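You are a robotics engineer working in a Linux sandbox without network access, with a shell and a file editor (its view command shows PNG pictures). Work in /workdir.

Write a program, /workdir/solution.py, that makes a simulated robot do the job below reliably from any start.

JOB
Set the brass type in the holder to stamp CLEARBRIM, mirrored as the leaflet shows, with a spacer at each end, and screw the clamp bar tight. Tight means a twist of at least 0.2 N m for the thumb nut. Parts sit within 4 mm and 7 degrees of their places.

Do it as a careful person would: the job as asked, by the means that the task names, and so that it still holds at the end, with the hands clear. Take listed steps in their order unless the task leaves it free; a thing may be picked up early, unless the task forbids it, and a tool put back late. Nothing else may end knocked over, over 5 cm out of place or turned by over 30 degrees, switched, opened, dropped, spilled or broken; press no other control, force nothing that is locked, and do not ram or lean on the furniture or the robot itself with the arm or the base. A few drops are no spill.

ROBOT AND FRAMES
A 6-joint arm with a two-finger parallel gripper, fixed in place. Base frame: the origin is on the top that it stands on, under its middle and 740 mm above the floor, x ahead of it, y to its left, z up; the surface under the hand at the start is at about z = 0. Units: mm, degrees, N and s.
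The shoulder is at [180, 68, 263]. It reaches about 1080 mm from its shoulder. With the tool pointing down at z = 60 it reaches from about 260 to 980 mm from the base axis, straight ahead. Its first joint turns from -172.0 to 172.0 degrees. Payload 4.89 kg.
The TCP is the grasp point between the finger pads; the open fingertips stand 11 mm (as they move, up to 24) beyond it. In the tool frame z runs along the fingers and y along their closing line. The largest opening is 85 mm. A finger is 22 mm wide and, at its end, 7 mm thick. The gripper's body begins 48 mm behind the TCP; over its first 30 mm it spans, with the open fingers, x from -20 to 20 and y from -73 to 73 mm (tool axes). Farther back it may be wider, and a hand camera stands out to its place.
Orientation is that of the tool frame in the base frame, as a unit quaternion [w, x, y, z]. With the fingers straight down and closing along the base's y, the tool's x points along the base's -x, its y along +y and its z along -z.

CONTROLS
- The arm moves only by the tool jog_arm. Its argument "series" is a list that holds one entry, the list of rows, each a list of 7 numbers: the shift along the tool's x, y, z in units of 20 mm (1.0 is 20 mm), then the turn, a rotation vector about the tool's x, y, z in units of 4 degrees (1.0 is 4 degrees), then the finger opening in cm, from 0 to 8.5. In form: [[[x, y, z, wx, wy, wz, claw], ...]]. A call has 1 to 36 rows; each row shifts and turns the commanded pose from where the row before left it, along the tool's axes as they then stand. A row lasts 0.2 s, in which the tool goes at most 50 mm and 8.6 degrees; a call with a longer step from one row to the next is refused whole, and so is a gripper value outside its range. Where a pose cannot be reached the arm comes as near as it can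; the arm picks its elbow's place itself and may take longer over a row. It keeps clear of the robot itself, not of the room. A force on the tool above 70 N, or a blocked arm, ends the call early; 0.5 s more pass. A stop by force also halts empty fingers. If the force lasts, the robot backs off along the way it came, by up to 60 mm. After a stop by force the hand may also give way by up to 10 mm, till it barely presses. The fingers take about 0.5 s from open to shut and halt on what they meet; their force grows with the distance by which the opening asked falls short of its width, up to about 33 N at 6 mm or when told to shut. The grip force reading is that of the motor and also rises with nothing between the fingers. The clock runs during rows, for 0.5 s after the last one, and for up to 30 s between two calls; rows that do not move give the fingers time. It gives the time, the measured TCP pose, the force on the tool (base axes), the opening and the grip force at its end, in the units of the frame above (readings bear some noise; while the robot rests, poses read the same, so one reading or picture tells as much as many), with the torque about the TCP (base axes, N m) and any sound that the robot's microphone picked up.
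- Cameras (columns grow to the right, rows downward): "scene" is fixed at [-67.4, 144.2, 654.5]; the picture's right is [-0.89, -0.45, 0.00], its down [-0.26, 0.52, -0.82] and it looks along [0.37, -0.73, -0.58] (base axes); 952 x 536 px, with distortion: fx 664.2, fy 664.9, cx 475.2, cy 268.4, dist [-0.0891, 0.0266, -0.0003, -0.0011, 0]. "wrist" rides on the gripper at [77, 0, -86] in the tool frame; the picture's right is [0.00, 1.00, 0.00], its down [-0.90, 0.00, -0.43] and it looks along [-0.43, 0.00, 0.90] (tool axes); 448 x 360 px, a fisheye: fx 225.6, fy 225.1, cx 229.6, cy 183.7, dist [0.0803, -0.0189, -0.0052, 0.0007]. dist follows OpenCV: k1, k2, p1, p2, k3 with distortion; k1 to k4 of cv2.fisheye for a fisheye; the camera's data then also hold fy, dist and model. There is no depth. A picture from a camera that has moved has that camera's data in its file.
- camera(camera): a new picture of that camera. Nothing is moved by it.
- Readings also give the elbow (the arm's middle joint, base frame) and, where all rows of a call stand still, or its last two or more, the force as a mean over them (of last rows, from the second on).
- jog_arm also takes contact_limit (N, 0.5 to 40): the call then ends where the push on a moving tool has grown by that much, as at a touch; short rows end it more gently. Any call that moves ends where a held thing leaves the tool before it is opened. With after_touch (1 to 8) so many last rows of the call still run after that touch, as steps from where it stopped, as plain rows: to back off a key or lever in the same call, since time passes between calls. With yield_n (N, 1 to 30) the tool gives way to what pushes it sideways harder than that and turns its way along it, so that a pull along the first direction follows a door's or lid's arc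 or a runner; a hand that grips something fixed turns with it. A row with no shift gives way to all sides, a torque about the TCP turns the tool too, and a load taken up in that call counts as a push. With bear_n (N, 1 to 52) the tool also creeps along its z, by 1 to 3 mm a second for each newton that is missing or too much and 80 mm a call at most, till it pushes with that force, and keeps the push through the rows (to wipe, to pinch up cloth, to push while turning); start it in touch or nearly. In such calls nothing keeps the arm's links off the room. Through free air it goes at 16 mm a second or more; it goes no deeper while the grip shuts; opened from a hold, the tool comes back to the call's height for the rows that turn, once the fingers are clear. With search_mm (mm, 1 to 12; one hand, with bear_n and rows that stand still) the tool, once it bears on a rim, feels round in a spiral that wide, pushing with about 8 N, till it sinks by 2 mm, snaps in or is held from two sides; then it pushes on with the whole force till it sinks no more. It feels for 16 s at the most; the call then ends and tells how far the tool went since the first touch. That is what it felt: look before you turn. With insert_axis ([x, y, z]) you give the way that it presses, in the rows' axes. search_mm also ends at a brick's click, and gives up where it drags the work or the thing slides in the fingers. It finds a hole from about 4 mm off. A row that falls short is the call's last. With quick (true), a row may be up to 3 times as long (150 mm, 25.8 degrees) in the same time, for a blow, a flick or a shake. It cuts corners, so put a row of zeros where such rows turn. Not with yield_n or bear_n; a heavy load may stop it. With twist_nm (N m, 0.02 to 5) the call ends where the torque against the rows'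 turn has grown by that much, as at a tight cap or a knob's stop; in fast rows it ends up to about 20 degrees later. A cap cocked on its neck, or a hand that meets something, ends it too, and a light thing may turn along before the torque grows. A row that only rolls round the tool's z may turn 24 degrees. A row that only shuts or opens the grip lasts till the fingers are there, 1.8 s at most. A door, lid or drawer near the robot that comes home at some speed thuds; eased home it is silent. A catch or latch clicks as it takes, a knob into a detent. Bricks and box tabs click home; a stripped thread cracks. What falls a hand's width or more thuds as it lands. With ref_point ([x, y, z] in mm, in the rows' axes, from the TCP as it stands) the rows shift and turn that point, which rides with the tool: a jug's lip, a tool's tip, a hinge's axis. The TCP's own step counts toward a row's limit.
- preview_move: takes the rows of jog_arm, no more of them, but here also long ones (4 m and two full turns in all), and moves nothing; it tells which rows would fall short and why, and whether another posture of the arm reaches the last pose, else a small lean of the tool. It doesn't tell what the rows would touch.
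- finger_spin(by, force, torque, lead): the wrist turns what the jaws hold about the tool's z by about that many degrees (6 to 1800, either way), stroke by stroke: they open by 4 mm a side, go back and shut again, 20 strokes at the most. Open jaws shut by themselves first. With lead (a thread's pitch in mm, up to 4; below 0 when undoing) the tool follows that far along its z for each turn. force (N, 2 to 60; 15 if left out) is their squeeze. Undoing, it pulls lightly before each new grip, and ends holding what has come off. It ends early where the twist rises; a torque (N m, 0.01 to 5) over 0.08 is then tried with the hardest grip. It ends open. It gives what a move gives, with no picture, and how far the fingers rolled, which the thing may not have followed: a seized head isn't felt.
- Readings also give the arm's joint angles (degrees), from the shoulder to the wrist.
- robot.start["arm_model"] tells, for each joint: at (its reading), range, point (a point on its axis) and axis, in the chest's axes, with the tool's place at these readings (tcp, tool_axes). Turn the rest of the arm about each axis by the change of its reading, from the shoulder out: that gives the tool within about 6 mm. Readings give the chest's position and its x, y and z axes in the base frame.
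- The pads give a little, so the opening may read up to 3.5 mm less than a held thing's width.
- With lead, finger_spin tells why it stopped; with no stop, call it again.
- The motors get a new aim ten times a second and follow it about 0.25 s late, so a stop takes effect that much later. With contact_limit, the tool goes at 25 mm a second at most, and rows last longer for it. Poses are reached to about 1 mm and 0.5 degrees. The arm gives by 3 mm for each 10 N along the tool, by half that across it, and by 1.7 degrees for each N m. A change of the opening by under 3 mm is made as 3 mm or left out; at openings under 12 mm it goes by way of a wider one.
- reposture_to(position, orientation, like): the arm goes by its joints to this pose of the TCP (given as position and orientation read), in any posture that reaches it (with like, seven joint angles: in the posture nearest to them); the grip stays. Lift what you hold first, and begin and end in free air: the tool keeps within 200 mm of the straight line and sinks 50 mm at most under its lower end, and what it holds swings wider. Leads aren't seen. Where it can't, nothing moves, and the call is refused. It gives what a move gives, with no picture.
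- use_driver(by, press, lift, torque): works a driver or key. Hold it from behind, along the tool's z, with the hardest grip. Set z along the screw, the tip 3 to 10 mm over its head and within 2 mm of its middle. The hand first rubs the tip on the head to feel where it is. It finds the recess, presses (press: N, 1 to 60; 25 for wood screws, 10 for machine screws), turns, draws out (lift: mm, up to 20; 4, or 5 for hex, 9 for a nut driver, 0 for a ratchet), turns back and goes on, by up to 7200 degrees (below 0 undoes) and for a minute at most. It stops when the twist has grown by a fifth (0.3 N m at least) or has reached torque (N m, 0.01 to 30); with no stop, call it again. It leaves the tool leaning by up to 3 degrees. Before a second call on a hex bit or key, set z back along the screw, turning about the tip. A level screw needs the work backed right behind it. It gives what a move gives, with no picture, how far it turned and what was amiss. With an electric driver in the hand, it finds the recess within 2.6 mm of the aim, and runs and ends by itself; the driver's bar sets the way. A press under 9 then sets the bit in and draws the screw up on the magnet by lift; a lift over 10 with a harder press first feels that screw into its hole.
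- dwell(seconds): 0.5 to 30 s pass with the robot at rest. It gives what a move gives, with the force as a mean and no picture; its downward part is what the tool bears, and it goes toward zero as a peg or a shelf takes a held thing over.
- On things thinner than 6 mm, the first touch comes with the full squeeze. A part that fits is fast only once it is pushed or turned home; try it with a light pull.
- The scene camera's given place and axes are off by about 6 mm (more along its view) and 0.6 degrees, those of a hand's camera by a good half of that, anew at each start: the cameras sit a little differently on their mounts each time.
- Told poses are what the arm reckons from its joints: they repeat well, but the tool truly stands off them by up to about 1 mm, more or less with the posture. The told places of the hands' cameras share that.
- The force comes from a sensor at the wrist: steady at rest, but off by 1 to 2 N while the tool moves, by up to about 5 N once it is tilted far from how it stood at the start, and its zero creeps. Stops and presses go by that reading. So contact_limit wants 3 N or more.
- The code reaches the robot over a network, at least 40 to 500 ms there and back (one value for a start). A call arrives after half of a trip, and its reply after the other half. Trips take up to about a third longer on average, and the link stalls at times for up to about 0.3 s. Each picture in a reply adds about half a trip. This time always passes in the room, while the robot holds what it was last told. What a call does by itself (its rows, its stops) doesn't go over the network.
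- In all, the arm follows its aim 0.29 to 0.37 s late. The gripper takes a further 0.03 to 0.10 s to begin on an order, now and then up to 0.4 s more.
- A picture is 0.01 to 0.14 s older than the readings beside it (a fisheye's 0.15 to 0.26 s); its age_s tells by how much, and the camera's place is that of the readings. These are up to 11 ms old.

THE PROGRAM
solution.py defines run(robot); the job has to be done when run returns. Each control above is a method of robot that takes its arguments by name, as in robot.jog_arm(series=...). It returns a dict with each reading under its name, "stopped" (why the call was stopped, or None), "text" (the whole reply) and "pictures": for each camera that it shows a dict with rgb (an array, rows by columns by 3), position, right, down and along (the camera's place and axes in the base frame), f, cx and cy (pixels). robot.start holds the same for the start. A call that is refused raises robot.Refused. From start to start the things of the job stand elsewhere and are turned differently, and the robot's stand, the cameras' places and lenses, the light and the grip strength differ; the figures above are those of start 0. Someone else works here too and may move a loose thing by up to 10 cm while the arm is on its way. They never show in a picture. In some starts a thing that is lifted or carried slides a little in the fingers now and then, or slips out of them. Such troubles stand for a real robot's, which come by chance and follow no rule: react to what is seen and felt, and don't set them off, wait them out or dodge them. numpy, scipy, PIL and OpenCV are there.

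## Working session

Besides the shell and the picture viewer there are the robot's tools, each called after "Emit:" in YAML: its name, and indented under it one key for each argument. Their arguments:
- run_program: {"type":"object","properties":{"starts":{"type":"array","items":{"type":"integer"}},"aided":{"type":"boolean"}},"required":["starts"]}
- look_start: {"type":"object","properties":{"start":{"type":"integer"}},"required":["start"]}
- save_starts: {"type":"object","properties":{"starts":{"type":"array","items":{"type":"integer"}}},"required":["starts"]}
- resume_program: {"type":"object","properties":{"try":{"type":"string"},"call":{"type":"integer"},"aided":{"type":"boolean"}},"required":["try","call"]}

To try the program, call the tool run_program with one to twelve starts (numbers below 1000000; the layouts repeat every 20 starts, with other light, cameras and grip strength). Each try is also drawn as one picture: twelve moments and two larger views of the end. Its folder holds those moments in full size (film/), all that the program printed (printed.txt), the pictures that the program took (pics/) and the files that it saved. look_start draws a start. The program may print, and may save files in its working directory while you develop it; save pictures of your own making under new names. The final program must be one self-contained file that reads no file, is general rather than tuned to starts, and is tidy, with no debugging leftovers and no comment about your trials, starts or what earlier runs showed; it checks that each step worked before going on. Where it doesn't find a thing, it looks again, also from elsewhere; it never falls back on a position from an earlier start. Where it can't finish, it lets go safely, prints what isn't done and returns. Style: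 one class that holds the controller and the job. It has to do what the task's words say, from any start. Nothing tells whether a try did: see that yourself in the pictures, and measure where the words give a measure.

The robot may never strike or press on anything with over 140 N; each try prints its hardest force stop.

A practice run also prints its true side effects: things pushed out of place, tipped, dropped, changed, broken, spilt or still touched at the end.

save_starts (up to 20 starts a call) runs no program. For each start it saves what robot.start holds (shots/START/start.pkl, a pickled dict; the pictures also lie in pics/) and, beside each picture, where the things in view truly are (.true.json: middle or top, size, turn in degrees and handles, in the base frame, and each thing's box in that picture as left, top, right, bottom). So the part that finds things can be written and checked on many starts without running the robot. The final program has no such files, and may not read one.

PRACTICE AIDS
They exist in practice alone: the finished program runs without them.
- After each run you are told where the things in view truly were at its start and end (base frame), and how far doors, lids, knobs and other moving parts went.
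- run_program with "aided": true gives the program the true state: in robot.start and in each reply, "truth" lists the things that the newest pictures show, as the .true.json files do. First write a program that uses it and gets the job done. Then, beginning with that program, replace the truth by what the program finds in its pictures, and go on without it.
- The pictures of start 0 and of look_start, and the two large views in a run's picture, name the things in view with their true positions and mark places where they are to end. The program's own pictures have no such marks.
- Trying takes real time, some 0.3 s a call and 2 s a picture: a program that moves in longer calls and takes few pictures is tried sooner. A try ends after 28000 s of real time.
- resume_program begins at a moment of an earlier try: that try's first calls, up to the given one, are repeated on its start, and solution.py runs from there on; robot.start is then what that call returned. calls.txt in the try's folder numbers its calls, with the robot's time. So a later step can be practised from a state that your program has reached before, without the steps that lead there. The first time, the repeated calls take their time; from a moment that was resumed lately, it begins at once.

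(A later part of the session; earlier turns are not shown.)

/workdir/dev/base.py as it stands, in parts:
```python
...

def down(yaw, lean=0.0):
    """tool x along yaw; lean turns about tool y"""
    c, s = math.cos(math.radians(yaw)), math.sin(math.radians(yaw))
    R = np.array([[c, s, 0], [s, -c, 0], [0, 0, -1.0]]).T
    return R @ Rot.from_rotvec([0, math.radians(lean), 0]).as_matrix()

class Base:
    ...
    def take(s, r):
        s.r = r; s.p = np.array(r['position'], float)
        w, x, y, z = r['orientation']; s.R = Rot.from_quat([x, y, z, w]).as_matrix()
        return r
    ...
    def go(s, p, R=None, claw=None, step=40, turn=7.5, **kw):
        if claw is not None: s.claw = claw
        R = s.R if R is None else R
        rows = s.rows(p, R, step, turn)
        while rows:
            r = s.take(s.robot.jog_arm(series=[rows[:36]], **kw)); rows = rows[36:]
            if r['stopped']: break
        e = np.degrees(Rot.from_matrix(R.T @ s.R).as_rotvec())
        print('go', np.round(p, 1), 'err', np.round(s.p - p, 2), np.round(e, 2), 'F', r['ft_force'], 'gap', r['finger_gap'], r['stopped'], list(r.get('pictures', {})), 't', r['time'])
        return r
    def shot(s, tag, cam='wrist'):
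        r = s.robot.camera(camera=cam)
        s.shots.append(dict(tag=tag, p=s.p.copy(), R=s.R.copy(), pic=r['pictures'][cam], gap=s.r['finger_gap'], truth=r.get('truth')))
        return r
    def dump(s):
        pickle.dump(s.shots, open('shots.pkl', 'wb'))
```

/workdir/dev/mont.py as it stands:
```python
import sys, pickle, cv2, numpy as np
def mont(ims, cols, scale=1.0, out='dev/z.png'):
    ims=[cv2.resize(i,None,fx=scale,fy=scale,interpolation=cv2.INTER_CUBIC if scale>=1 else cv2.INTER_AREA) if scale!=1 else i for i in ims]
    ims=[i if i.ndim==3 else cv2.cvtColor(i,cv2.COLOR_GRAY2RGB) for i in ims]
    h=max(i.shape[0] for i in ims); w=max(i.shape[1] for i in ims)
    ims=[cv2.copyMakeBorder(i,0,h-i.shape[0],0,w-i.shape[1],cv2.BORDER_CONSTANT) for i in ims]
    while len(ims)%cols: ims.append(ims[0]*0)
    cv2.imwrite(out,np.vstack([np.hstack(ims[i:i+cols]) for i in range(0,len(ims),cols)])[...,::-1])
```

View /workdir/dev/z.png

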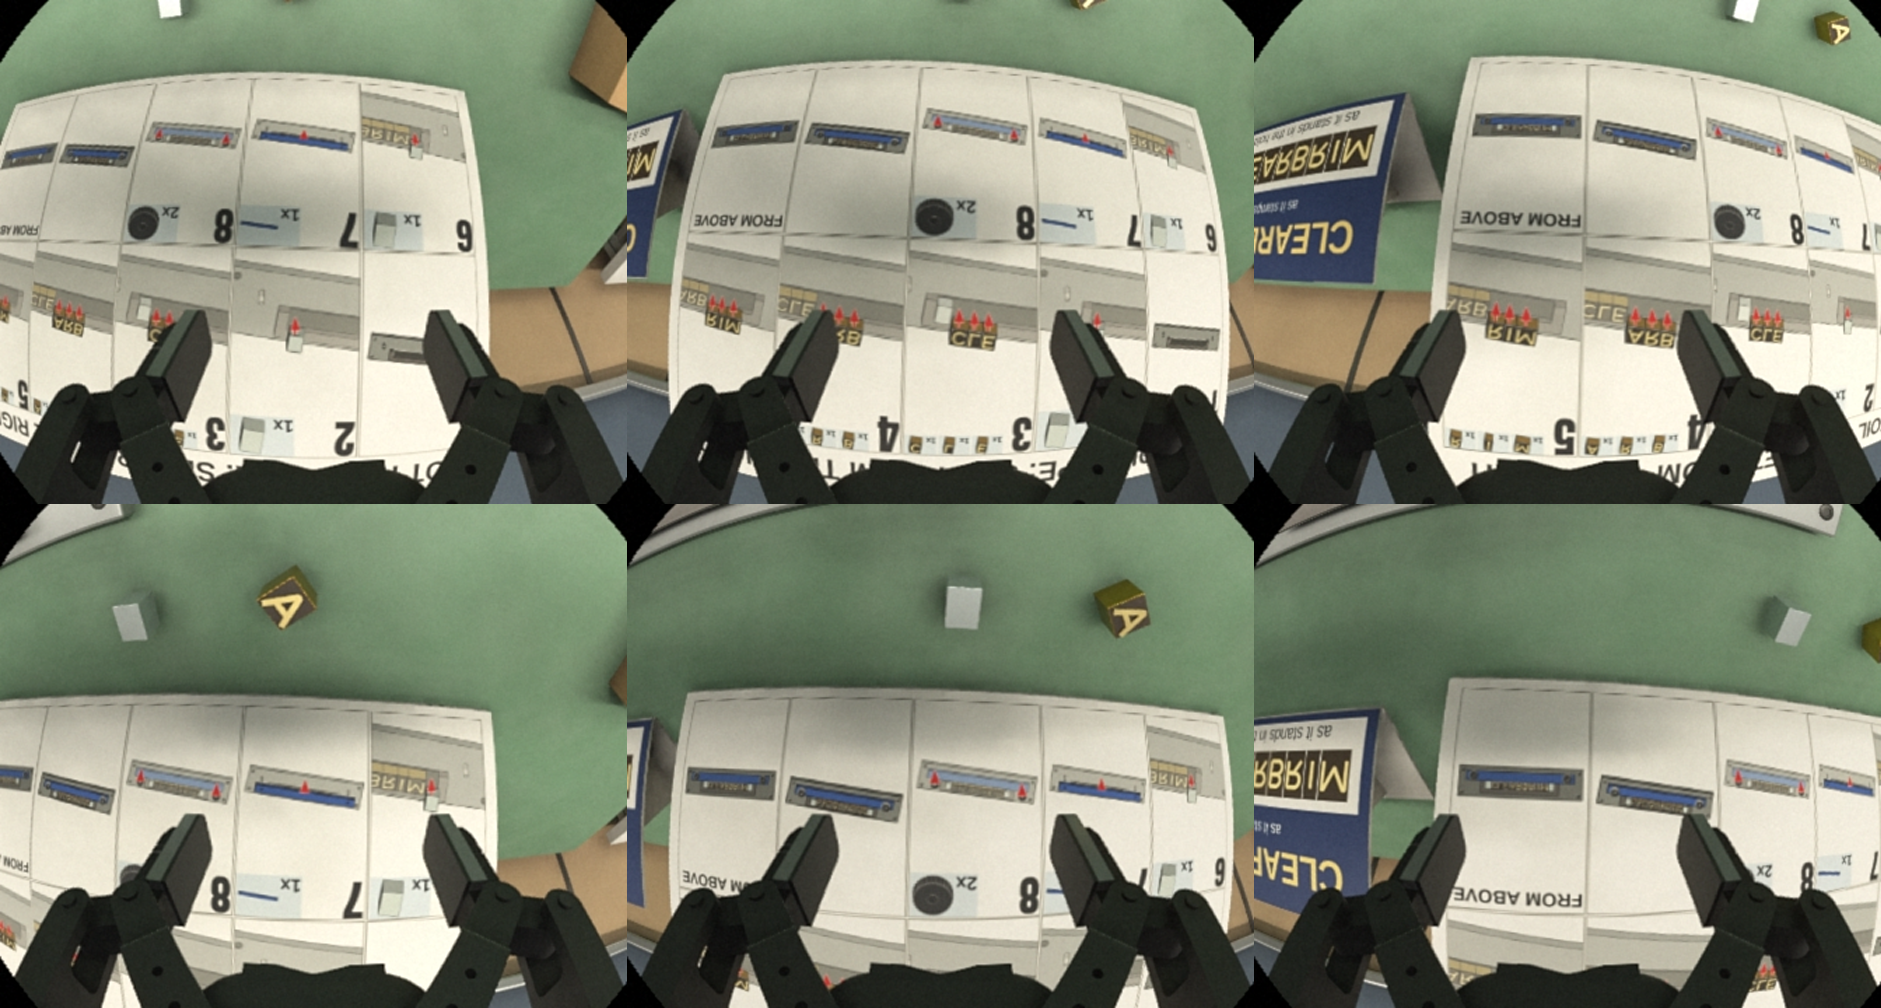

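View /workdir/dev/z2.png

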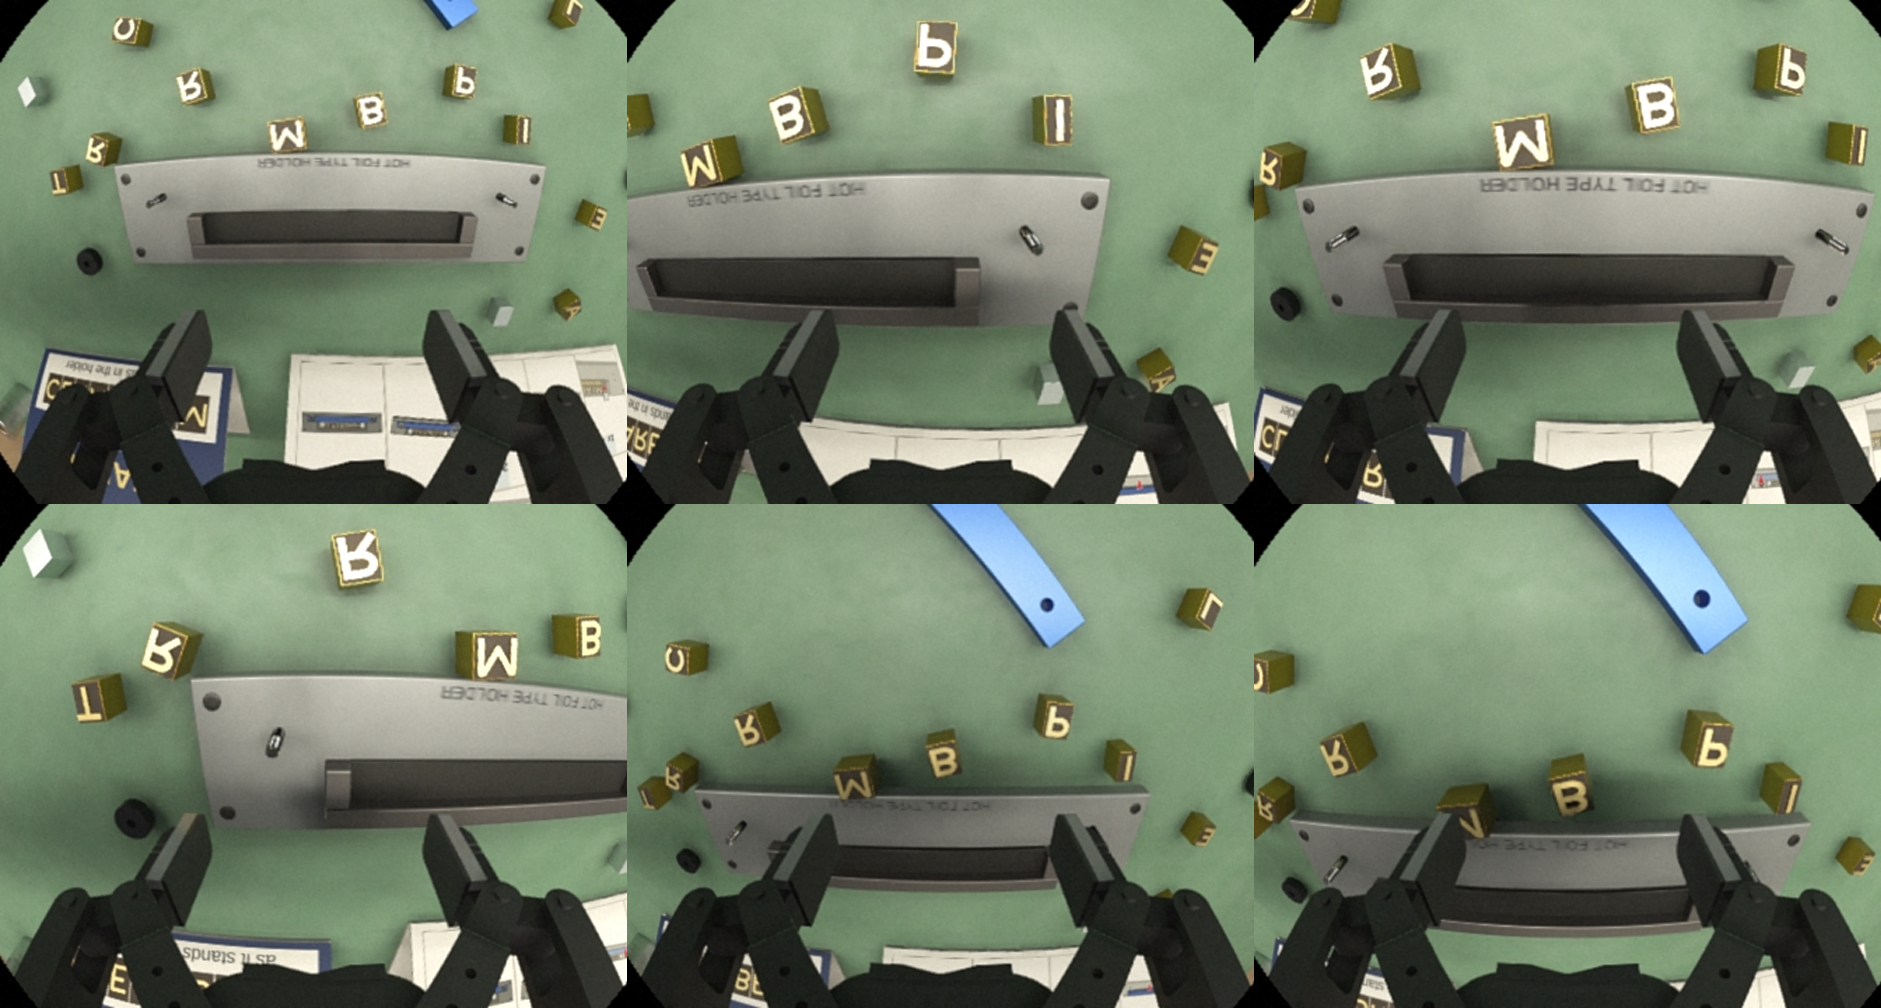

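```bash
cd /workdir; sed -i "s/        print('go'/        log('go'/" dev/base.py; sed -i "s/^def down(yaw/def log(*a):\n    print(*a, file=open('log.txt', 'a'))\n\ndef down(yaw/" dev/base.py
cat dev/base.py > solution.py; cat >> solution.py <<'EOF'
def run(robot):
    b = Base(robot)
    b.go([590, -235, 200], down(180)); b.shot('h')
    for k in range(3):
        r = b.take(robot.jog_arm(series=[[[0, 0, 0, 0, 0, 0, 8.5]]])); c = b.shot('z')['pictures']['wrist']
        log('zero', r['position'], r['orientation'], c['position'], c['right'], r['time'])
    for k in range(6):
        r = b.take(robot.jog_arm(series=[[[0.015, 0, 0, 0, 0, 0, 8.5]]])); c = b.shot('z')['pictures']['wrist']
        log('x.3', r['position'], r['orientation'], c['position'], c['right'], r['time'])
    for k in range(4):
        r = b.take(robot.jog_arm(series=[[[-0.1, 0, 0, 0, 0, 0, 8.5]]])); c = b.shot('z')['pictures']['wrist']
        log('x-2', r['position'], r['orientation'], c['position'], c['right'], r['time'])
    r = b.take(robot.dwell(seconds=1)); c = b.shot('z')['pictures']['wrist']
    log('dwell', r['position'], r['orientation'], c['position'], c['right'], r['time'])
    for yaw, pts in ((180, ((620, -240, 130), (750, -240, 65), (650, -240, 65), (540, -240, 65))),
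                     (90, ((590, -270, 130), (720, -260, 65), (590, -270, 65), (460, -260, 65), (590, -170, 65), (720, -180, 65), (460, -180, 65))),
                     (0, ((560, -240, 130), (430, -240, 65), (530, -240, 65), (640, -240, 65))),
                     (270, ((590, -190, 130), (720, -200, 65), (590, -190, 65), (460, -200, 65)))):
        if yaw == 270:
            for y in (90, 180): b.go([590, -190, 130], down(y))
        for p in pts:
            b.go(p, down(yaw)); b.shot('h')
    for x in (720, 590, 460):
        b.go([x, -215, 90], down(180)); b.go([x, -215, 90], down(90)); b.go([x, -215, 75], down(90, 30)); b.shot('tilt')
    b.go([590, -100, 150], down(180))
    for t in robot.start['truth']:
        c = np.array(t['centre'])
        for yaw in (180, 120):
            if t['name'] == 'clamp bar':
                a = math.radians(t['yaw']); d = np.array([math.cos(a), math.sin(a), 0])
                for k in (-1, 0, 1):
                    p = c + d * 135 * k - down(yaw)[:, 0] * 50; p[2] = 60 if k else 130
                    b.go(p, down(yaw)); b.shot('bar')
                continue
            p = c - down(yaw)[:, 0] * 55; p[2] = 62
            b.go(p, down(yaw)); b.shot(t['name']); b.shots[-1]['thing'] = t
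    b.dump()
EOF
```

```text
(no output)
```

Emit:
run_program:
  starts: [5]
  aided: true

```text
start 5: the program ran to its end; ended at 237 s after 155 calls; force stops 0; side effects: none; picture: runs/005_start5/film.png
truly, at the start (base frame, mm): end spacer middle [760.0, -327.0, 10.0], turned 177.0 degrees; letter c type middle [457.0, -90.0, 12.0], turned -107.0 degrees; letter l type middle [779.0, -60.0, 12.0], turned 159.0 degrees; letter e type middle [837.0, -227.0, 12.0], turned -13.0 degrees; letter a type middle [845.0, -324.0, 12.0], turned -58.0 degrees; letter r type middle [506.0, -139.0, 12.0], turned -169.0 degrees; letter b type middle [624.0, -159.0, 12.0], turned -166.0 degrees; letter r type middle [422.0, -174.0, 12.0], turned 154.0 degrees; letter i type middle [738.0, -163.0, 12.0], turned 5.0 degrees; letter m type middle [569.0, -175.0, 12.0], turned -173.0 degrees; end spacer middle [348.0, -113.0, 10.0], turned -155.0 degrees; clamp bar middle [595.0, 25.0, 6.0], turned 130.0 degrees; thumb nut middle [374.0, -274.0, 7.0], turned -80.0 degrees; thumb nut middle [900.0, -186.0, 7.0], turned 40.0 degrees; letter t type middle [375.0, -195.0, 12.0], turned -180.0 degrees; letter p type middle [687.0, -135.0, 12.0], turned 176.0 degrees
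truly, at the end (base frame, mm): end spacer middle [760.0, -327.0, 10.0], turned 177.0 degrees; letter c type middle [457.0, -90.0, 12.0], turned -107.0 degrees; letter l type middle [779.0, -60.0, 12.0], turned 159.0 degrees; letter e type middle [837.0, -227.0, 12.0], turned -13.0 degrees; letter a type middle [845.0, -324.0, 12.0], turned -58.0 degrees; letter r type middle [506.0, -139.0, 12.0], turned -169.0 degrees; letter b type middle [624.0, -159.0, 12.0], turned -166.0 degrees; letter r type middle [422.0, -174.0, 12.0], turned 154.0 degrees; letter i type middle [789.0, -145.0, 12.0], turned 4.0 degrees; letter m type middle [569.0, -175.0, 12.0], turned -173.0 degrees; end spacer middle [348.0, -113.0, 10.0], turned -155.0 degrees; clamp bar middle [595.0, 25.0, 6.0], turned 130.0 degrees; thumb nut middle [374.0, -274.0, 7.0], turned -80.0 degrees; thumb nut middle [900.0, -186.0, 7.0], turned 40.0 degrees; letter p type middle [687.0, -135.0, 12.0], turned 176.0 degrees; leaflet middle [766.0, -485.0, 133.0], turned 177.0 degrees
```

```bash
cd /workdir; head -16 runs/005_start5/log.txt | cut -c1-200; grep -v None runs/005_start5/log.txt | grep ^go | head; cat > dev/cam.py <<'EOF'
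import numpy as np, cv2, math
from scipy.spatial.transform import Rotation as Rot
class Cam:
    def __init__(s, pic, corr=None):
        s.rgb = pic['rgb']; s.o = np.array(pic['position'], float)
        M = np.array([pic['right'], pic['down'], pic['along']], float).T
        u, _, vt = np.linalg.svd(M); s.M = u @ vt
        if corr is not None:
            s.o = s.o + s.M @ corr[:3]; s.M = s.M @ Rot.from_rotvec(np.radians(corr[3:])).as_matrix()
        s.f = np.array([pic['f'], pic['fy']]); s.c = np.array([pic['cx'], pic['cy']]); s.k = np.array(pic['dist']); s.fish = pic['model'] == 'fisheye'
    def proj(s, P):
        Q = (np.asarray(P, float) - s.o) @ s.M
        if s.fish:
            r = np.hypot(Q[..., 0], Q[..., 1]) + 1e-9; t = np.arctan2(r, Q[..., 2]); t2 = t * t; k = s.k
            d = t * (1 + t2 * (k[0] + t2 * (k[1] + t2 * (k[2] + t2 * k[3]))))
            return Q[..., :2] * (d / r)[..., None] * s.f + s.c
        x = Q[..., 0] / Q[..., 2]; y = Q[..., 1] / Q[..., 2]; r2 = x * x + y * y; k1, k2, p1, p2, k3 = s.k
        g = 1 + r2 * (k1 + r2 * (k2 + r2 * k3))
        return np.stack([x * g + 2 * p1 * x * y + p2 * (r2 + 2 * x * x), y * g + p1 * (r2 + 2 * y * y) + 2 * p2 * x * y], -1) * s.f + s.c
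    def ray(s, uv):
        q = (np.asarray(uv, float) - s.c) / s.f
        d = np.hypot(q[..., 0], q[..., 1]) + 1e-12; t = d.copy(); k = s.k
        for _ in range(12):
            t2 = t * t; t = d / (1 + t2 * (k[0] + t2 * (k[1] + t2 * (k[2] + t2 * k[3]))))
        return np.concatenate([q * (np.sin(t) / d)[..., None], np.cos(t)[..., None]], -1) @ s.M.T
    def hit(s, uv, z):
        r = s.ray(uv); return s.o + r * ((z - s.o[2]) / r[..., 2])[..., None]
    def ortho(s, c, yaw, z, w, h, res, interp=cv2.INTER_CUBIC):
        """top view: right = yaw direction, up = yaw+90"""
        a = math.radians(yaw); ex = np.array([math.cos(a), math.sin(a), 0]); ey = np.array([-math.sin(a), math.cos(a), 0])
        nx, ny = int(round(w / res)) + 1, int(round(h / res)) + 1
        X, Y = np.meshgrid((np.arange(nx) - (nx - 1) / 2) * res, -(np.arange(ny) - (ny - 1) / 2) * res)
        P = np.array([c[0], c[1], z]) + X[..., None] * ex + Y[..., None] * ey
        uv = s.proj(P).astype(np.float32)
        return cv2.remap(s.rgb, uv[..., 0], uv[..., 1], interp)
EOF
cd dev; python3 -c "
from mont import *; from cam import *
S=pickle.load(open('../runs/005_start5/shots.pkl','rb'))
ims=[]
for s in S:
    if 'thing' in s:
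        t=s['thing']; ims.append(Cam(s['pic']).ortho(t['centre'],t['yaw'],t['foot_top_z'][1],44,44,0.2))
mont(ims,8,1,'z.png')
H=[s for s in S if s['tag'] in('h','tilt')]
print(len(H))
mont([H[i]['pic']['rgb'][20:300] for i in (2,4,9,10,-3,-1)],3,1.4,'z2.png')
"
```

```text
go [ 590 -235  200] err [-0.2 -0.3 -0.3] [-0.11  0.11 -0.11] F [0.1, 0.3, 0.3] gap 85.3 None [] t 2.6
zero [589.8, -235.2, 199.6] [0.0, -0.001, 1.0, -0.001] [ 514.  -236.8  284.3] [-0.0015  1.     -0.0015] 4.4
zero [589.8, -235.1, 199.6] [0.0, -0.001, 1.0, -0.001] [ 514.  -236.7  284.3] [-0.0015  1.     -0.0015] 6.4
zero [589.8, -235.2, 199.6] [0.0, -0.001, 1.0, -0.001] [ 514.  -236.8  284.3] [-0.0015  1.     -0.0015] 8.1
x.3 [589.8, -235.1, 199.6] [0.0, -0.001, 1.0, -0.001] [ 514.  -236.8  284.3] [-0.0015  1.     -0.0015] 9.9
x.3 [589.8, -235.2, 199.6] [0.0, -0.001, 1.0, -0.001] [ 514.  -236.8  284.3] [-0.0015  1.     -0.0015] 11.7
x.3 [588.9, -235.0, 199.2] [0.0, -0.001, 1.0, -0.001] [ 512.8 -236.7  284.4] [-0.0018  1.     -0.0015] 13.5
x.3 [588.9, -234.9, 199.2] [0.0, -0.001, 1.0, -0.001] [ 512.9 -236.7  284.3] [-0.0018  1.     -0.0015] 15.3
x.3 [588.9, -235.0, 199.2] [0.0, -0.001, 1.0, -0.001] [ 512.9 -236.6  284.3] [-0.0018  1.     -0.0015] 17.0
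x.3 [588.9, -234.9, 199.2] [0.0, -0.001, 1.0, -0.001] [ 512.9 -236.7  284.3] [-0.0018  1.     -0.0015] 18.6
x-2 [589.9, -235.1, 199.5] [0.0, -0.001, 1.0, -0.001] [ 513.8 -236.9  284.2] [-0.0017  1.     -0.0015] 20.4
x-2 [591.8, -235.5, 199.4] [0.0, -0.001, 1.0, -0.001] [ 515.6 -237.2  284.2] [-0.002   1.     -0.0013] 22.1
x-2 [594.1, -234.9, 199.5] [0.0, -0.001, 1.0, -0.001] [ 518.2 -236.6  284.2] [-0.0015  1.     -0.0015] 23.9
x-2 [596.0, -235.2, 199.5] [0.0, -0.001, 1.0, -0.001] [ 519.9 -237.   284.1] [-0.0014  1.     -0.0017] 25.7
dwell [596.1, -235.3, 199.5] [0.0, -0.001, 1.0, -0.001] [ 519.9 -237.   284.1] [-0.0014  1.     -0.0017] 28.0
go [ 620 -240  130] err [0.1 0.5 0.1] [ 0.    0.11 -0.11] F [-0.3, -0.3, 0.3] gap 85.3 None [] t 30.0
23
```

View /workdir/dev/z.png

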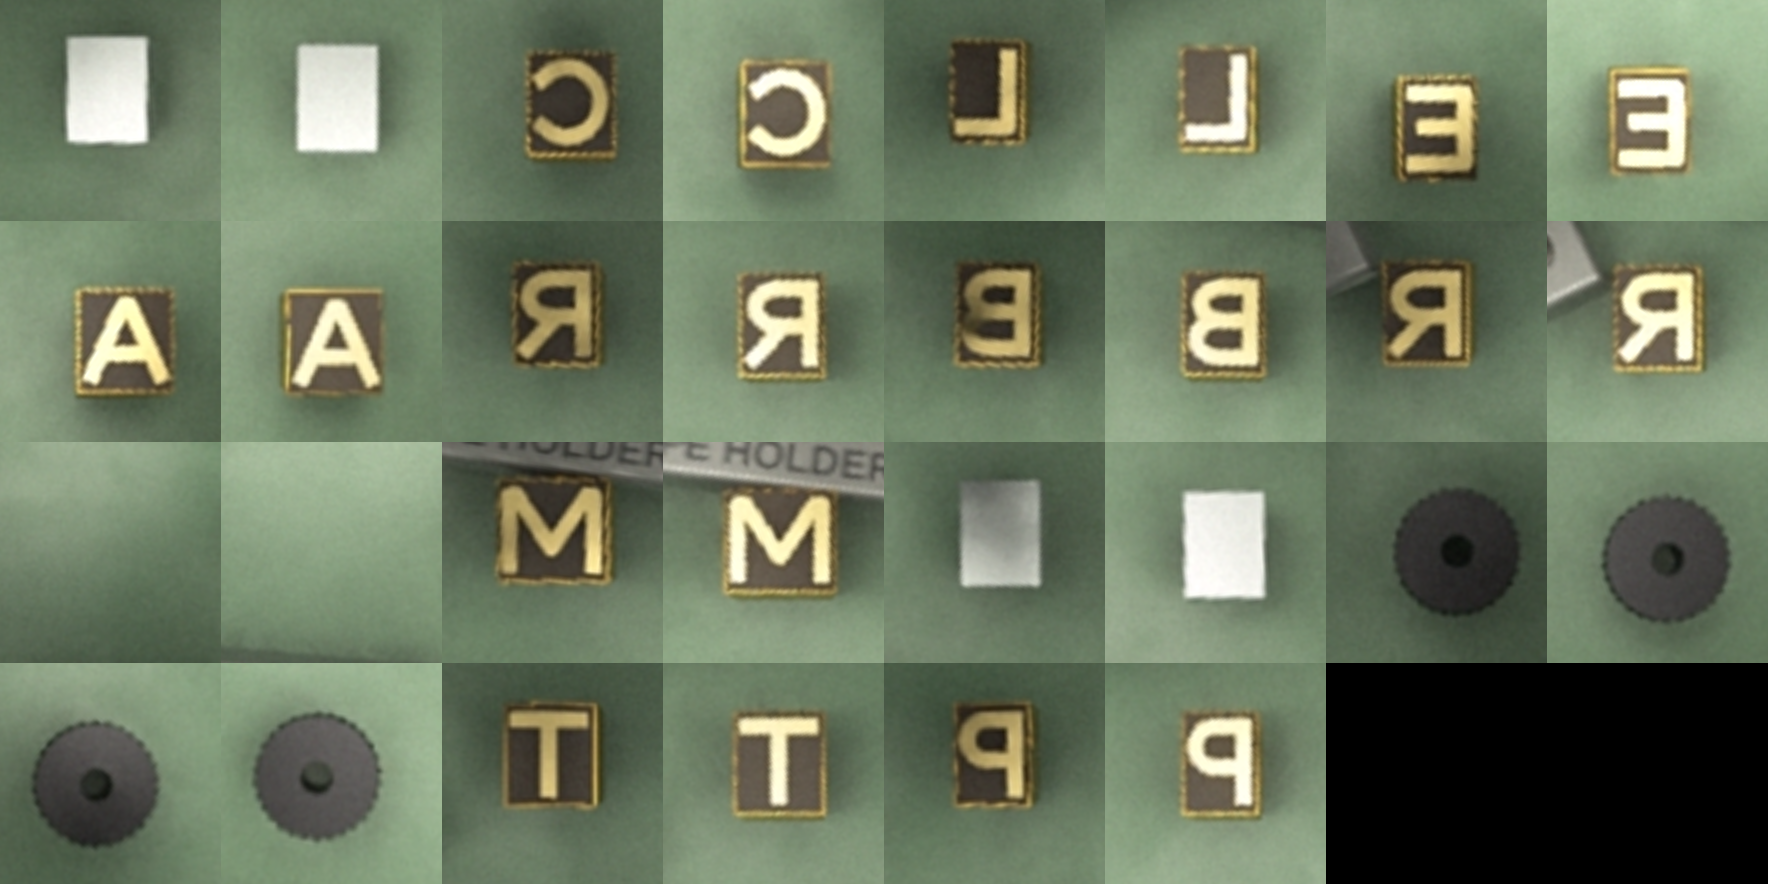

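View /workdir/dev/z2.png

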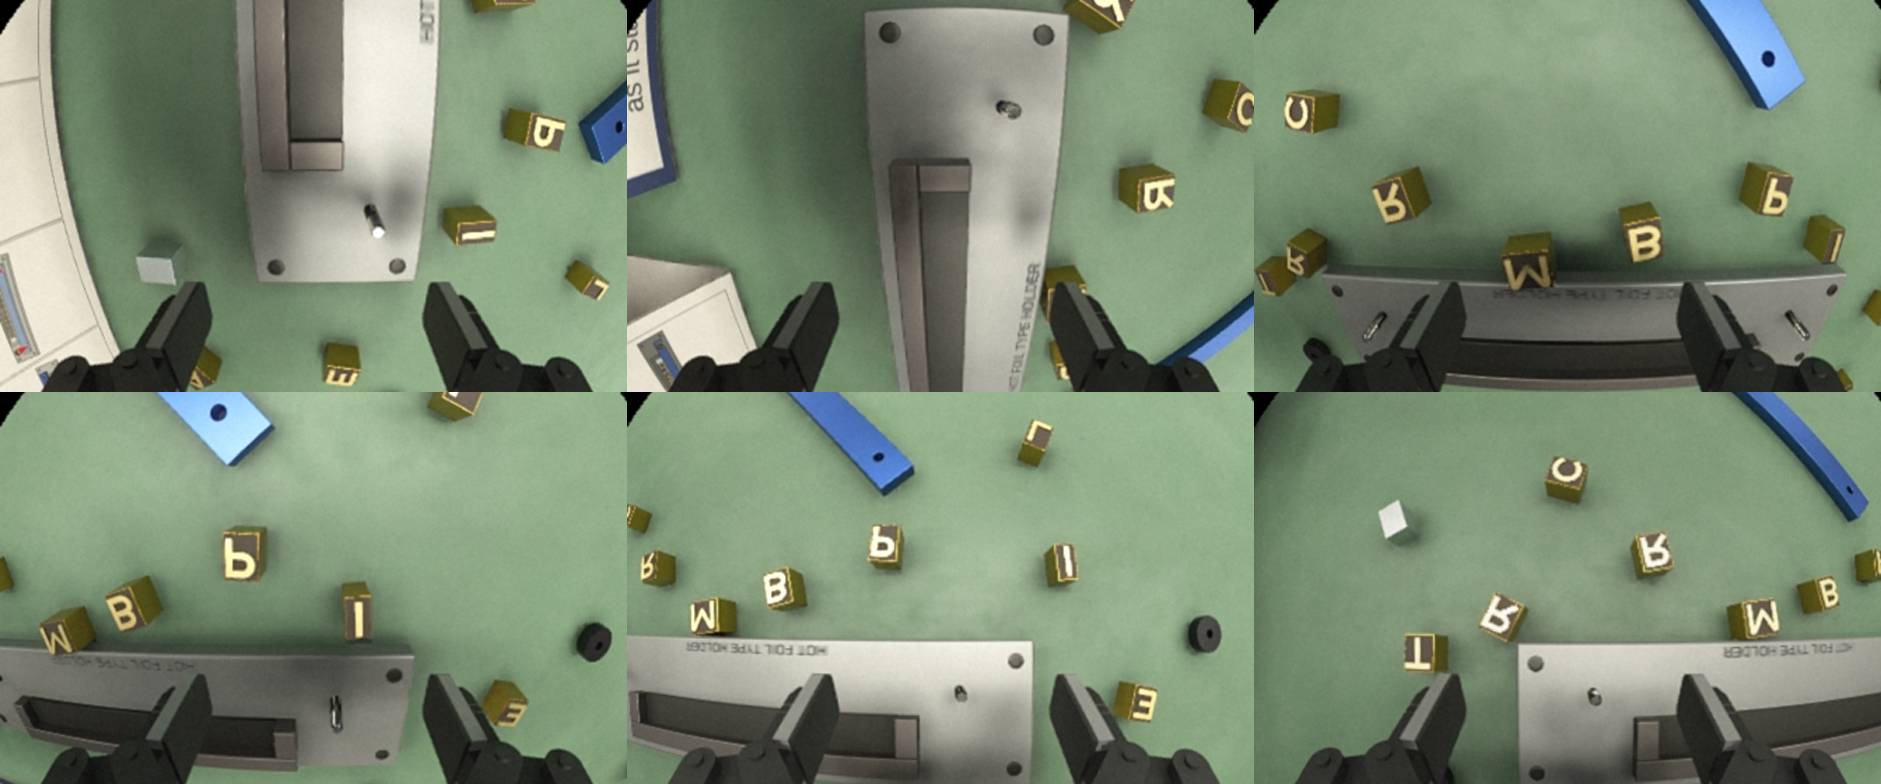

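```bash
cd /workdir/dev; python3 -c "
from mont import *; from cam import *
S=pickle.load(open('../runs/005_start5/shots.pkl','rb'))
H=[s for s in S if s['tag'] in('h','tilt')]
ims=[Cam(H[i]['pic']).ortho((590,-238),180,10,360,110,0.25) for i in (5,7,16)]
mont(ims,1,1,'z.png')
"
```

```text
(no output)
```

View /workdir/dev/z.png

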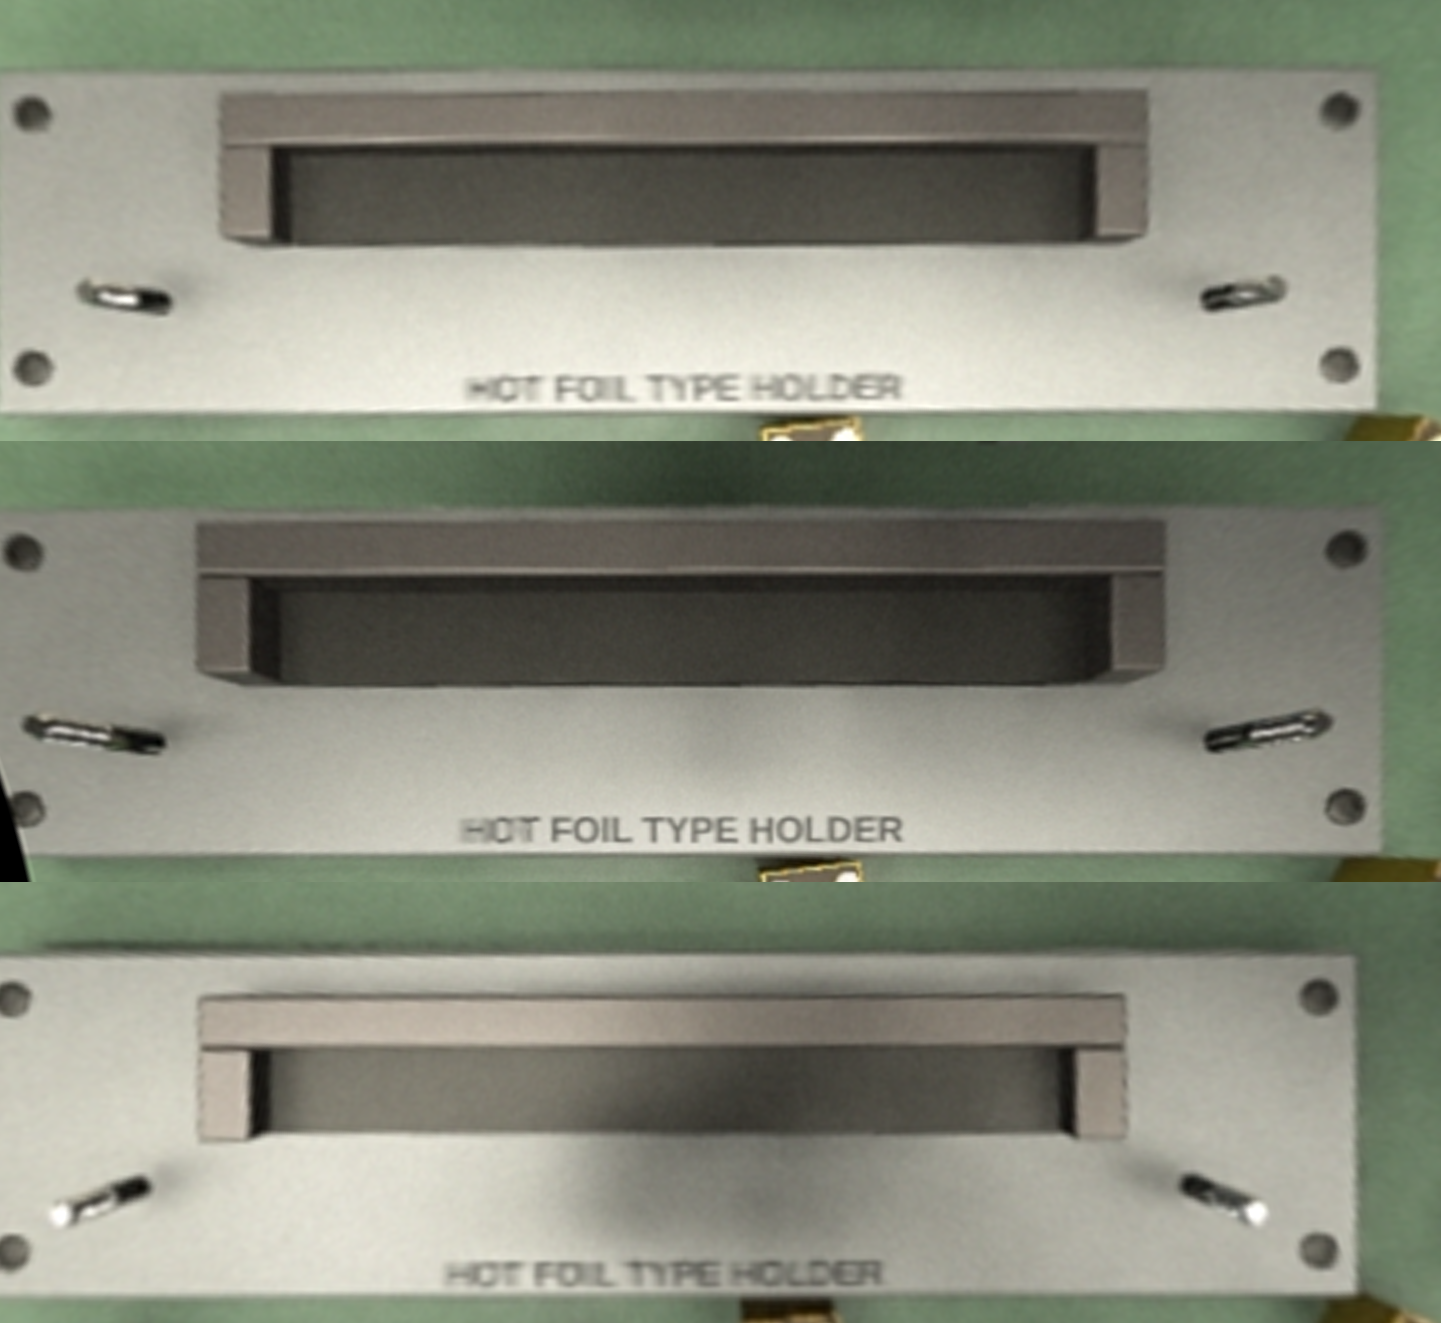

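```bash
cd /workdir/dev; cat > geo.py <<'EOF'
from mont import *; from cam import *
from scipy.optimize import least_squares
from scipy.ndimage import map_coordinates
S=pickle.load(open('../runs/005_start5/shots.pkl','rb'))
H=[s for s in S if s['tag'] in('h','tilt')]
names='cx cy cz rx ry rz X Y yaw L W zp sx sy sr zs xo xi yb yi yf zw ff zf'.split()
x0=dict(cx=0,cy=0,cz=0,rx=0,ry=0,rz=0,X=600,Y=-234,yaw=180,L=170,W=42,zp=12,sx=161,sy=32,sr=4.5,zs=12,xo=110,xi=98,yb=35,yi=23,yf=0,zw=22,ff=0,zf=12)
def edges(g):
    E=[]
    def seg(a,b,n,sil,tag,k=10):
        for t in (np.arange(k)+.5)/k: E.append((np.array(a)*(1-t)+np.array(b)*t,np.array(n,float),sil,tag))
    L,W,zp=g['L'],g['W'],g['zp']
    for s in(-1,1):
        seg((s*L,-W+4,zp),(s*L,W-4,zp),(s,0,0),1,'L')
        seg((s*120,W,zp),(s*165,W,zp),(0,1,0),1,'W',6); seg((s*5,-W,zp),(s*165,-W,zp),(0,-1,0),1,'W',12)
        for q in(-1,1):
            for a in np.arange(12)*np.pi/6:
                n=np.array([np.cos(a),np.sin(a),0]); E.append((np.array([s*g['sx'],q*g['sy'],g['zs']])+n*g['sr'],n,0,'scr'))
        seg((s*g['xo'],g['yf']+3,g['zw']),(s*g['xo'],g['yb']-3,g['zw']),(s,0,0),1,'xo')
        seg((s*g['xi'],g['yf']+3,g['zw']),(s*g['xi'],g['yi']-3,g['zw']),(-s,0,0),0,'xi')
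        seg((s*(g['xi']+3),g['yf'],g['zw']),(s*(g['xo']-3),g['yf'],g['zw']),(0,-1,0),1,'yf',4)
        seg((s*3,g['yb'],g['zw']),(s*100,g['yb'],g['zw']),(0,1,0),1,'yb')
        seg((s*3,g['yi'],g['zw']),(s*90,g['yi'],g['zw']),(0,-1,0),0,'yi')
        seg((s*3,g['ff'],g['zf']),(s*85,g['ff'],g['zf']),(0,-1,0),0,'ff')
    R=Rot.from_euler('z',g['yaw'],degrees=True).as_matrix()
    return np.array([e[0] for e in E])@R.T+[g['X'],g['Y'],0],np.array([e[1] for e in E])@R.T,np.array([e[2] for e in E]),[e[3] for e in E]
x=np.array([x0[n] for n in names],float)
for it,rng in enumerate((5,4,3,2,1.5,1.5)):
    g=dict(zip(names,x)); P,N,sil,tags=edges(g); obs=[]
    for s in H:
        c=Cam(s['pic'],x[:6]); im=np.log(s['pic']['rgb'].astype(np.float32)+8)
        uv=c.proj(P); ok=(uv[:,0]>30)&(uv[:,0]<420)&(uv[:,1]>8)&(uv[:,1]<212)&(np.hypot(*(uv-c.c).T)<215)&((sil==0)|(((c.o-P)*N).sum(1)<0))
        T=np.cross([0,0,1],N); t=c.proj(P+T*.5)-uv; t/=np.linalg.norm(t,axis=1)[:,None]; n=np.stack([-t[:,1],t[:,0]],1)
        d=np.arange(-rng-1,rng+1.01,.25); pts=uv[:,None,None]+n[:,None,None]*d[None,:,None,None]+t[:,None,None]*np.array([-1,0,1])[None,None,:,None]
        v=np.stack([map_coordinates(s['pic']['rgb'][...,k].astype(float),[pts[...,1],pts[...,0]],order=3,mode='nearest').mean(2) for k in range(3)],-1)
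        gr=np.linalg.norm(v[:,4:]-v[:,:-4],axis=-1); dd=d[2:-2]; k=gr.argmax(1); ok&=(k>0)&(k<len(dd)-1)&(gr.max(1)>12); k=np.clip(k,1,len(dd)-2); i=np.arange(len(k))
        a,b,cc=gr[i,k-1],gr[i,k],gr[i,k+1]; off=dd[k]+.25*.5*(a-cc)/(a-2*b+cc-1e-9)
        obs.append((ok,uv+n*off[:,None],n))
    def res(x,split=False):
        g=dict(zip(names,x)); P=edges(g)[0]; r=[((Cam(s['pic'],x[:6]).proj(P[ok])-q[ok])*n[ok]).sum(1) for s,(ok,q,n) in zip(H,obs)]
        return r if split else np.concatenate(r+[x[:3]/20])
    x=least_squares(res,x,loss='soft_l1',f_scale=.3).x
    print(it,np.median(abs(res(x))))
print({n:round(float(v),2) for n,v in zip(names,x)})
print([round(float(np.median(abs(r))),2) if len(r) else None for r in res(x,True)])
# per view translation
for s,(ok,q,n) in zip(H,obs):
    P=edges(dict(zip(names,x)))[0]
    if ok.sum()<30: continue
    f=lambda d:((Cam(s['pic'],x[:6]).proj(P[ok]+d)-q[ok])*n[ok]).sum(1)
    d=least_squares(f,np.zeros(3),loss='soft_l1',f_scale=.3).x; print(s['p'],np.round(s['R'][:2,0]),np.round(d,2),round(np.median(abs(f(d))),2))
pickle.dump(dict(zip(names,x)),open('geo5.pkl','wb'))
EOF
python3 geo.py
```

```text
0 0.2838740905307986
1 0.2251958986879656
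2 0.2183073329139752
3 0.21179102765817376
4 0.21059361327298276
5 0.21095668699646636
{'cx': 1.66, 'cy': 0.52, 'cz': 1.36, 'rx': 0.21, 'ry': 0.16, 'rz': 0.08, 'X': 601.02, 'Y': -232.56, 'yaw': 180.05, 'L': 169.43, 'W': 41.59, 'zp': 12.49, 'sx': 159.67, 'sy': 30.92, 'sr': 4.43, 'zs': 13.57, 'xo': 106.9, 'xi': 95.2, 'yb': 32.16, 'yi': 20.47, 'yf': -1.61, 'zw': 25.22, 'ff': -1.79, 'zf': 15.21}
[0.36, 0.2, 0.2, 0.19, 0.2, 0.19, 0.12, 0.21, 0.18, None, None, None, 0.42, 0.22, 0.15, 0.21, 0.19, 0.31, 0.28, 0.25, 0.22, 0.13, 0.18]
[ 589.8 -235.3  199.7] [-1. -0.] [ 0.24 -0.48 -0.33] 0.18
[ 620.1 -239.5  130.1] [-1. -0.] [ 0.19 -0.15  0.18] 0.13
[ 750.5 -240.5   65.4] [-1.  0.] [-0.    0.06 -0.34] 0.21
[ 649.8 -240.    64.6] [-1.  0.] [-2.92 -0.09 -0.2 ] 0.16
[ 539.7 -240.2   64.5] [-1.  0.] [-0.13 -0.01 -0.13] 0.11
[ 590.3 -270.1  129.7] [-0.  1.] [-0.06  0.14 -0.12] 0.14
[ 720.3 -260.2   65.9] [0. 1.] [0.   0.11 0.1 ] 0.09
[ 589.4 -270.2   64.6] [0. 1.] [0.19 0.07 0.11] 0.15
[ 460.1 -260.8   65.6] [-0.  1.] [0.15 0.19 0.42] 0.13
[ 560.3 -240.9  128.4] [ 1. -0.] [34.2  -0.29  1.31] 0.14
[ 429.4 -240.3   65.1] [1. 0.] [-0.13  0.04 -0.09] 0.15
[ 531.1 -240.3   64.5] [1. 0.] [-7.76  0.02 -0.06] 0.12
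[ 639.5 -240.5   65.2] [ 1. -0.] [ 0.01 -0.06 -0.56] 0.09
[ 589.9 -189.6  130.3] [ 0. -1.] [-0.1  -0.18 -0.02] 0.15
[ 719.5 -200.5   64.8] [ 0. -1.] [0.07 0.02 0.24] 0.22
[ 590.  -188.8   64.5] [-0. -1.] [-0.18  0.18  0.12] 0.19
[ 459.7 -200.6   65.4] [ 0. -1.] [0.04 0.19 0.21] 0.17
[ 590.6 -215.3   75. ] [-0.  1.] [ 0.11  0.01 -0.26] 0.12
```

```bash
cd /workdir/dev; cat > t1.py <<'EOF'
from mont import *; from cam import *
S=pickle.load(open('../runs/005_start5/shots.pkl','rb')); g=pickle.load(open('geo5.pkl','rb'))
corr=np.array([g[k] for k in 'cx cy cz rx ry rz'.split()])
H=[s for s in S if s['tag'] in('h','tilt')]
R=Rot.from_euler('z',g['yaw'],degrees=True).as_matrix(); O=np.array([g['X'],g['Y'],0])
ims=[]
def vert(c,base,res=0.1):
    d=base-c.o; d[2]=0; d/=np.linalg.norm(d); e=np.array([d[1],-d[0],0])
    X,Z=np.meshgrid(np.arange(-100,101)*res,np.arange(480,50,-1)*res)
    uv=c.proj(base+X[...,None]*e+Z[...,None]*[0,0,1]).astype(np.float32)
    im=cv2.remap(c.rgb,uv[...,0],uv[...,1],cv2.INTER_CUBIC)
    for z in range(10,48,5): cv2.line(im,(0,480-z*10),(25,480-z*10),(255,0,0)); cv2.putText(im,str(z),(0,478-z*10),0,.4,(255,0,0))
    cv2.line(im,(100,0),(100,40),(255,0,0)); cv2.line(im,(100,400),(100,430),(255,0,0))
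    return im
for sx,idx in((-1,(2,7,10,17,18,13)),(1,(7,11,12,19,18,3))):
    for i in idx: ims.append(vert(Cam(H[i]['pic'],corr),O+R@[sx*132.5,-15,0]))
mont(ims,6,1,'z.png')
B=[s for s in S if s['tag']=='bar']
a=math.radians(130); d=np.array([math.cos(a),math.sin(a),0])
ims=[Cam(B[i]['pic'],corr).ortho(np.array([595,25,0])+d*k*132.5,130,12,40,40,0.125) for i,k in((0,-1),(3,-1),(2,1),(5,1))]
for im in ims: cv2.drawMarker(im,(160,160),(255,0,0),0,300)
mont(ims,4,1,'z2.png')
EOF
python3 t1.py
```

```text
(no output)
```

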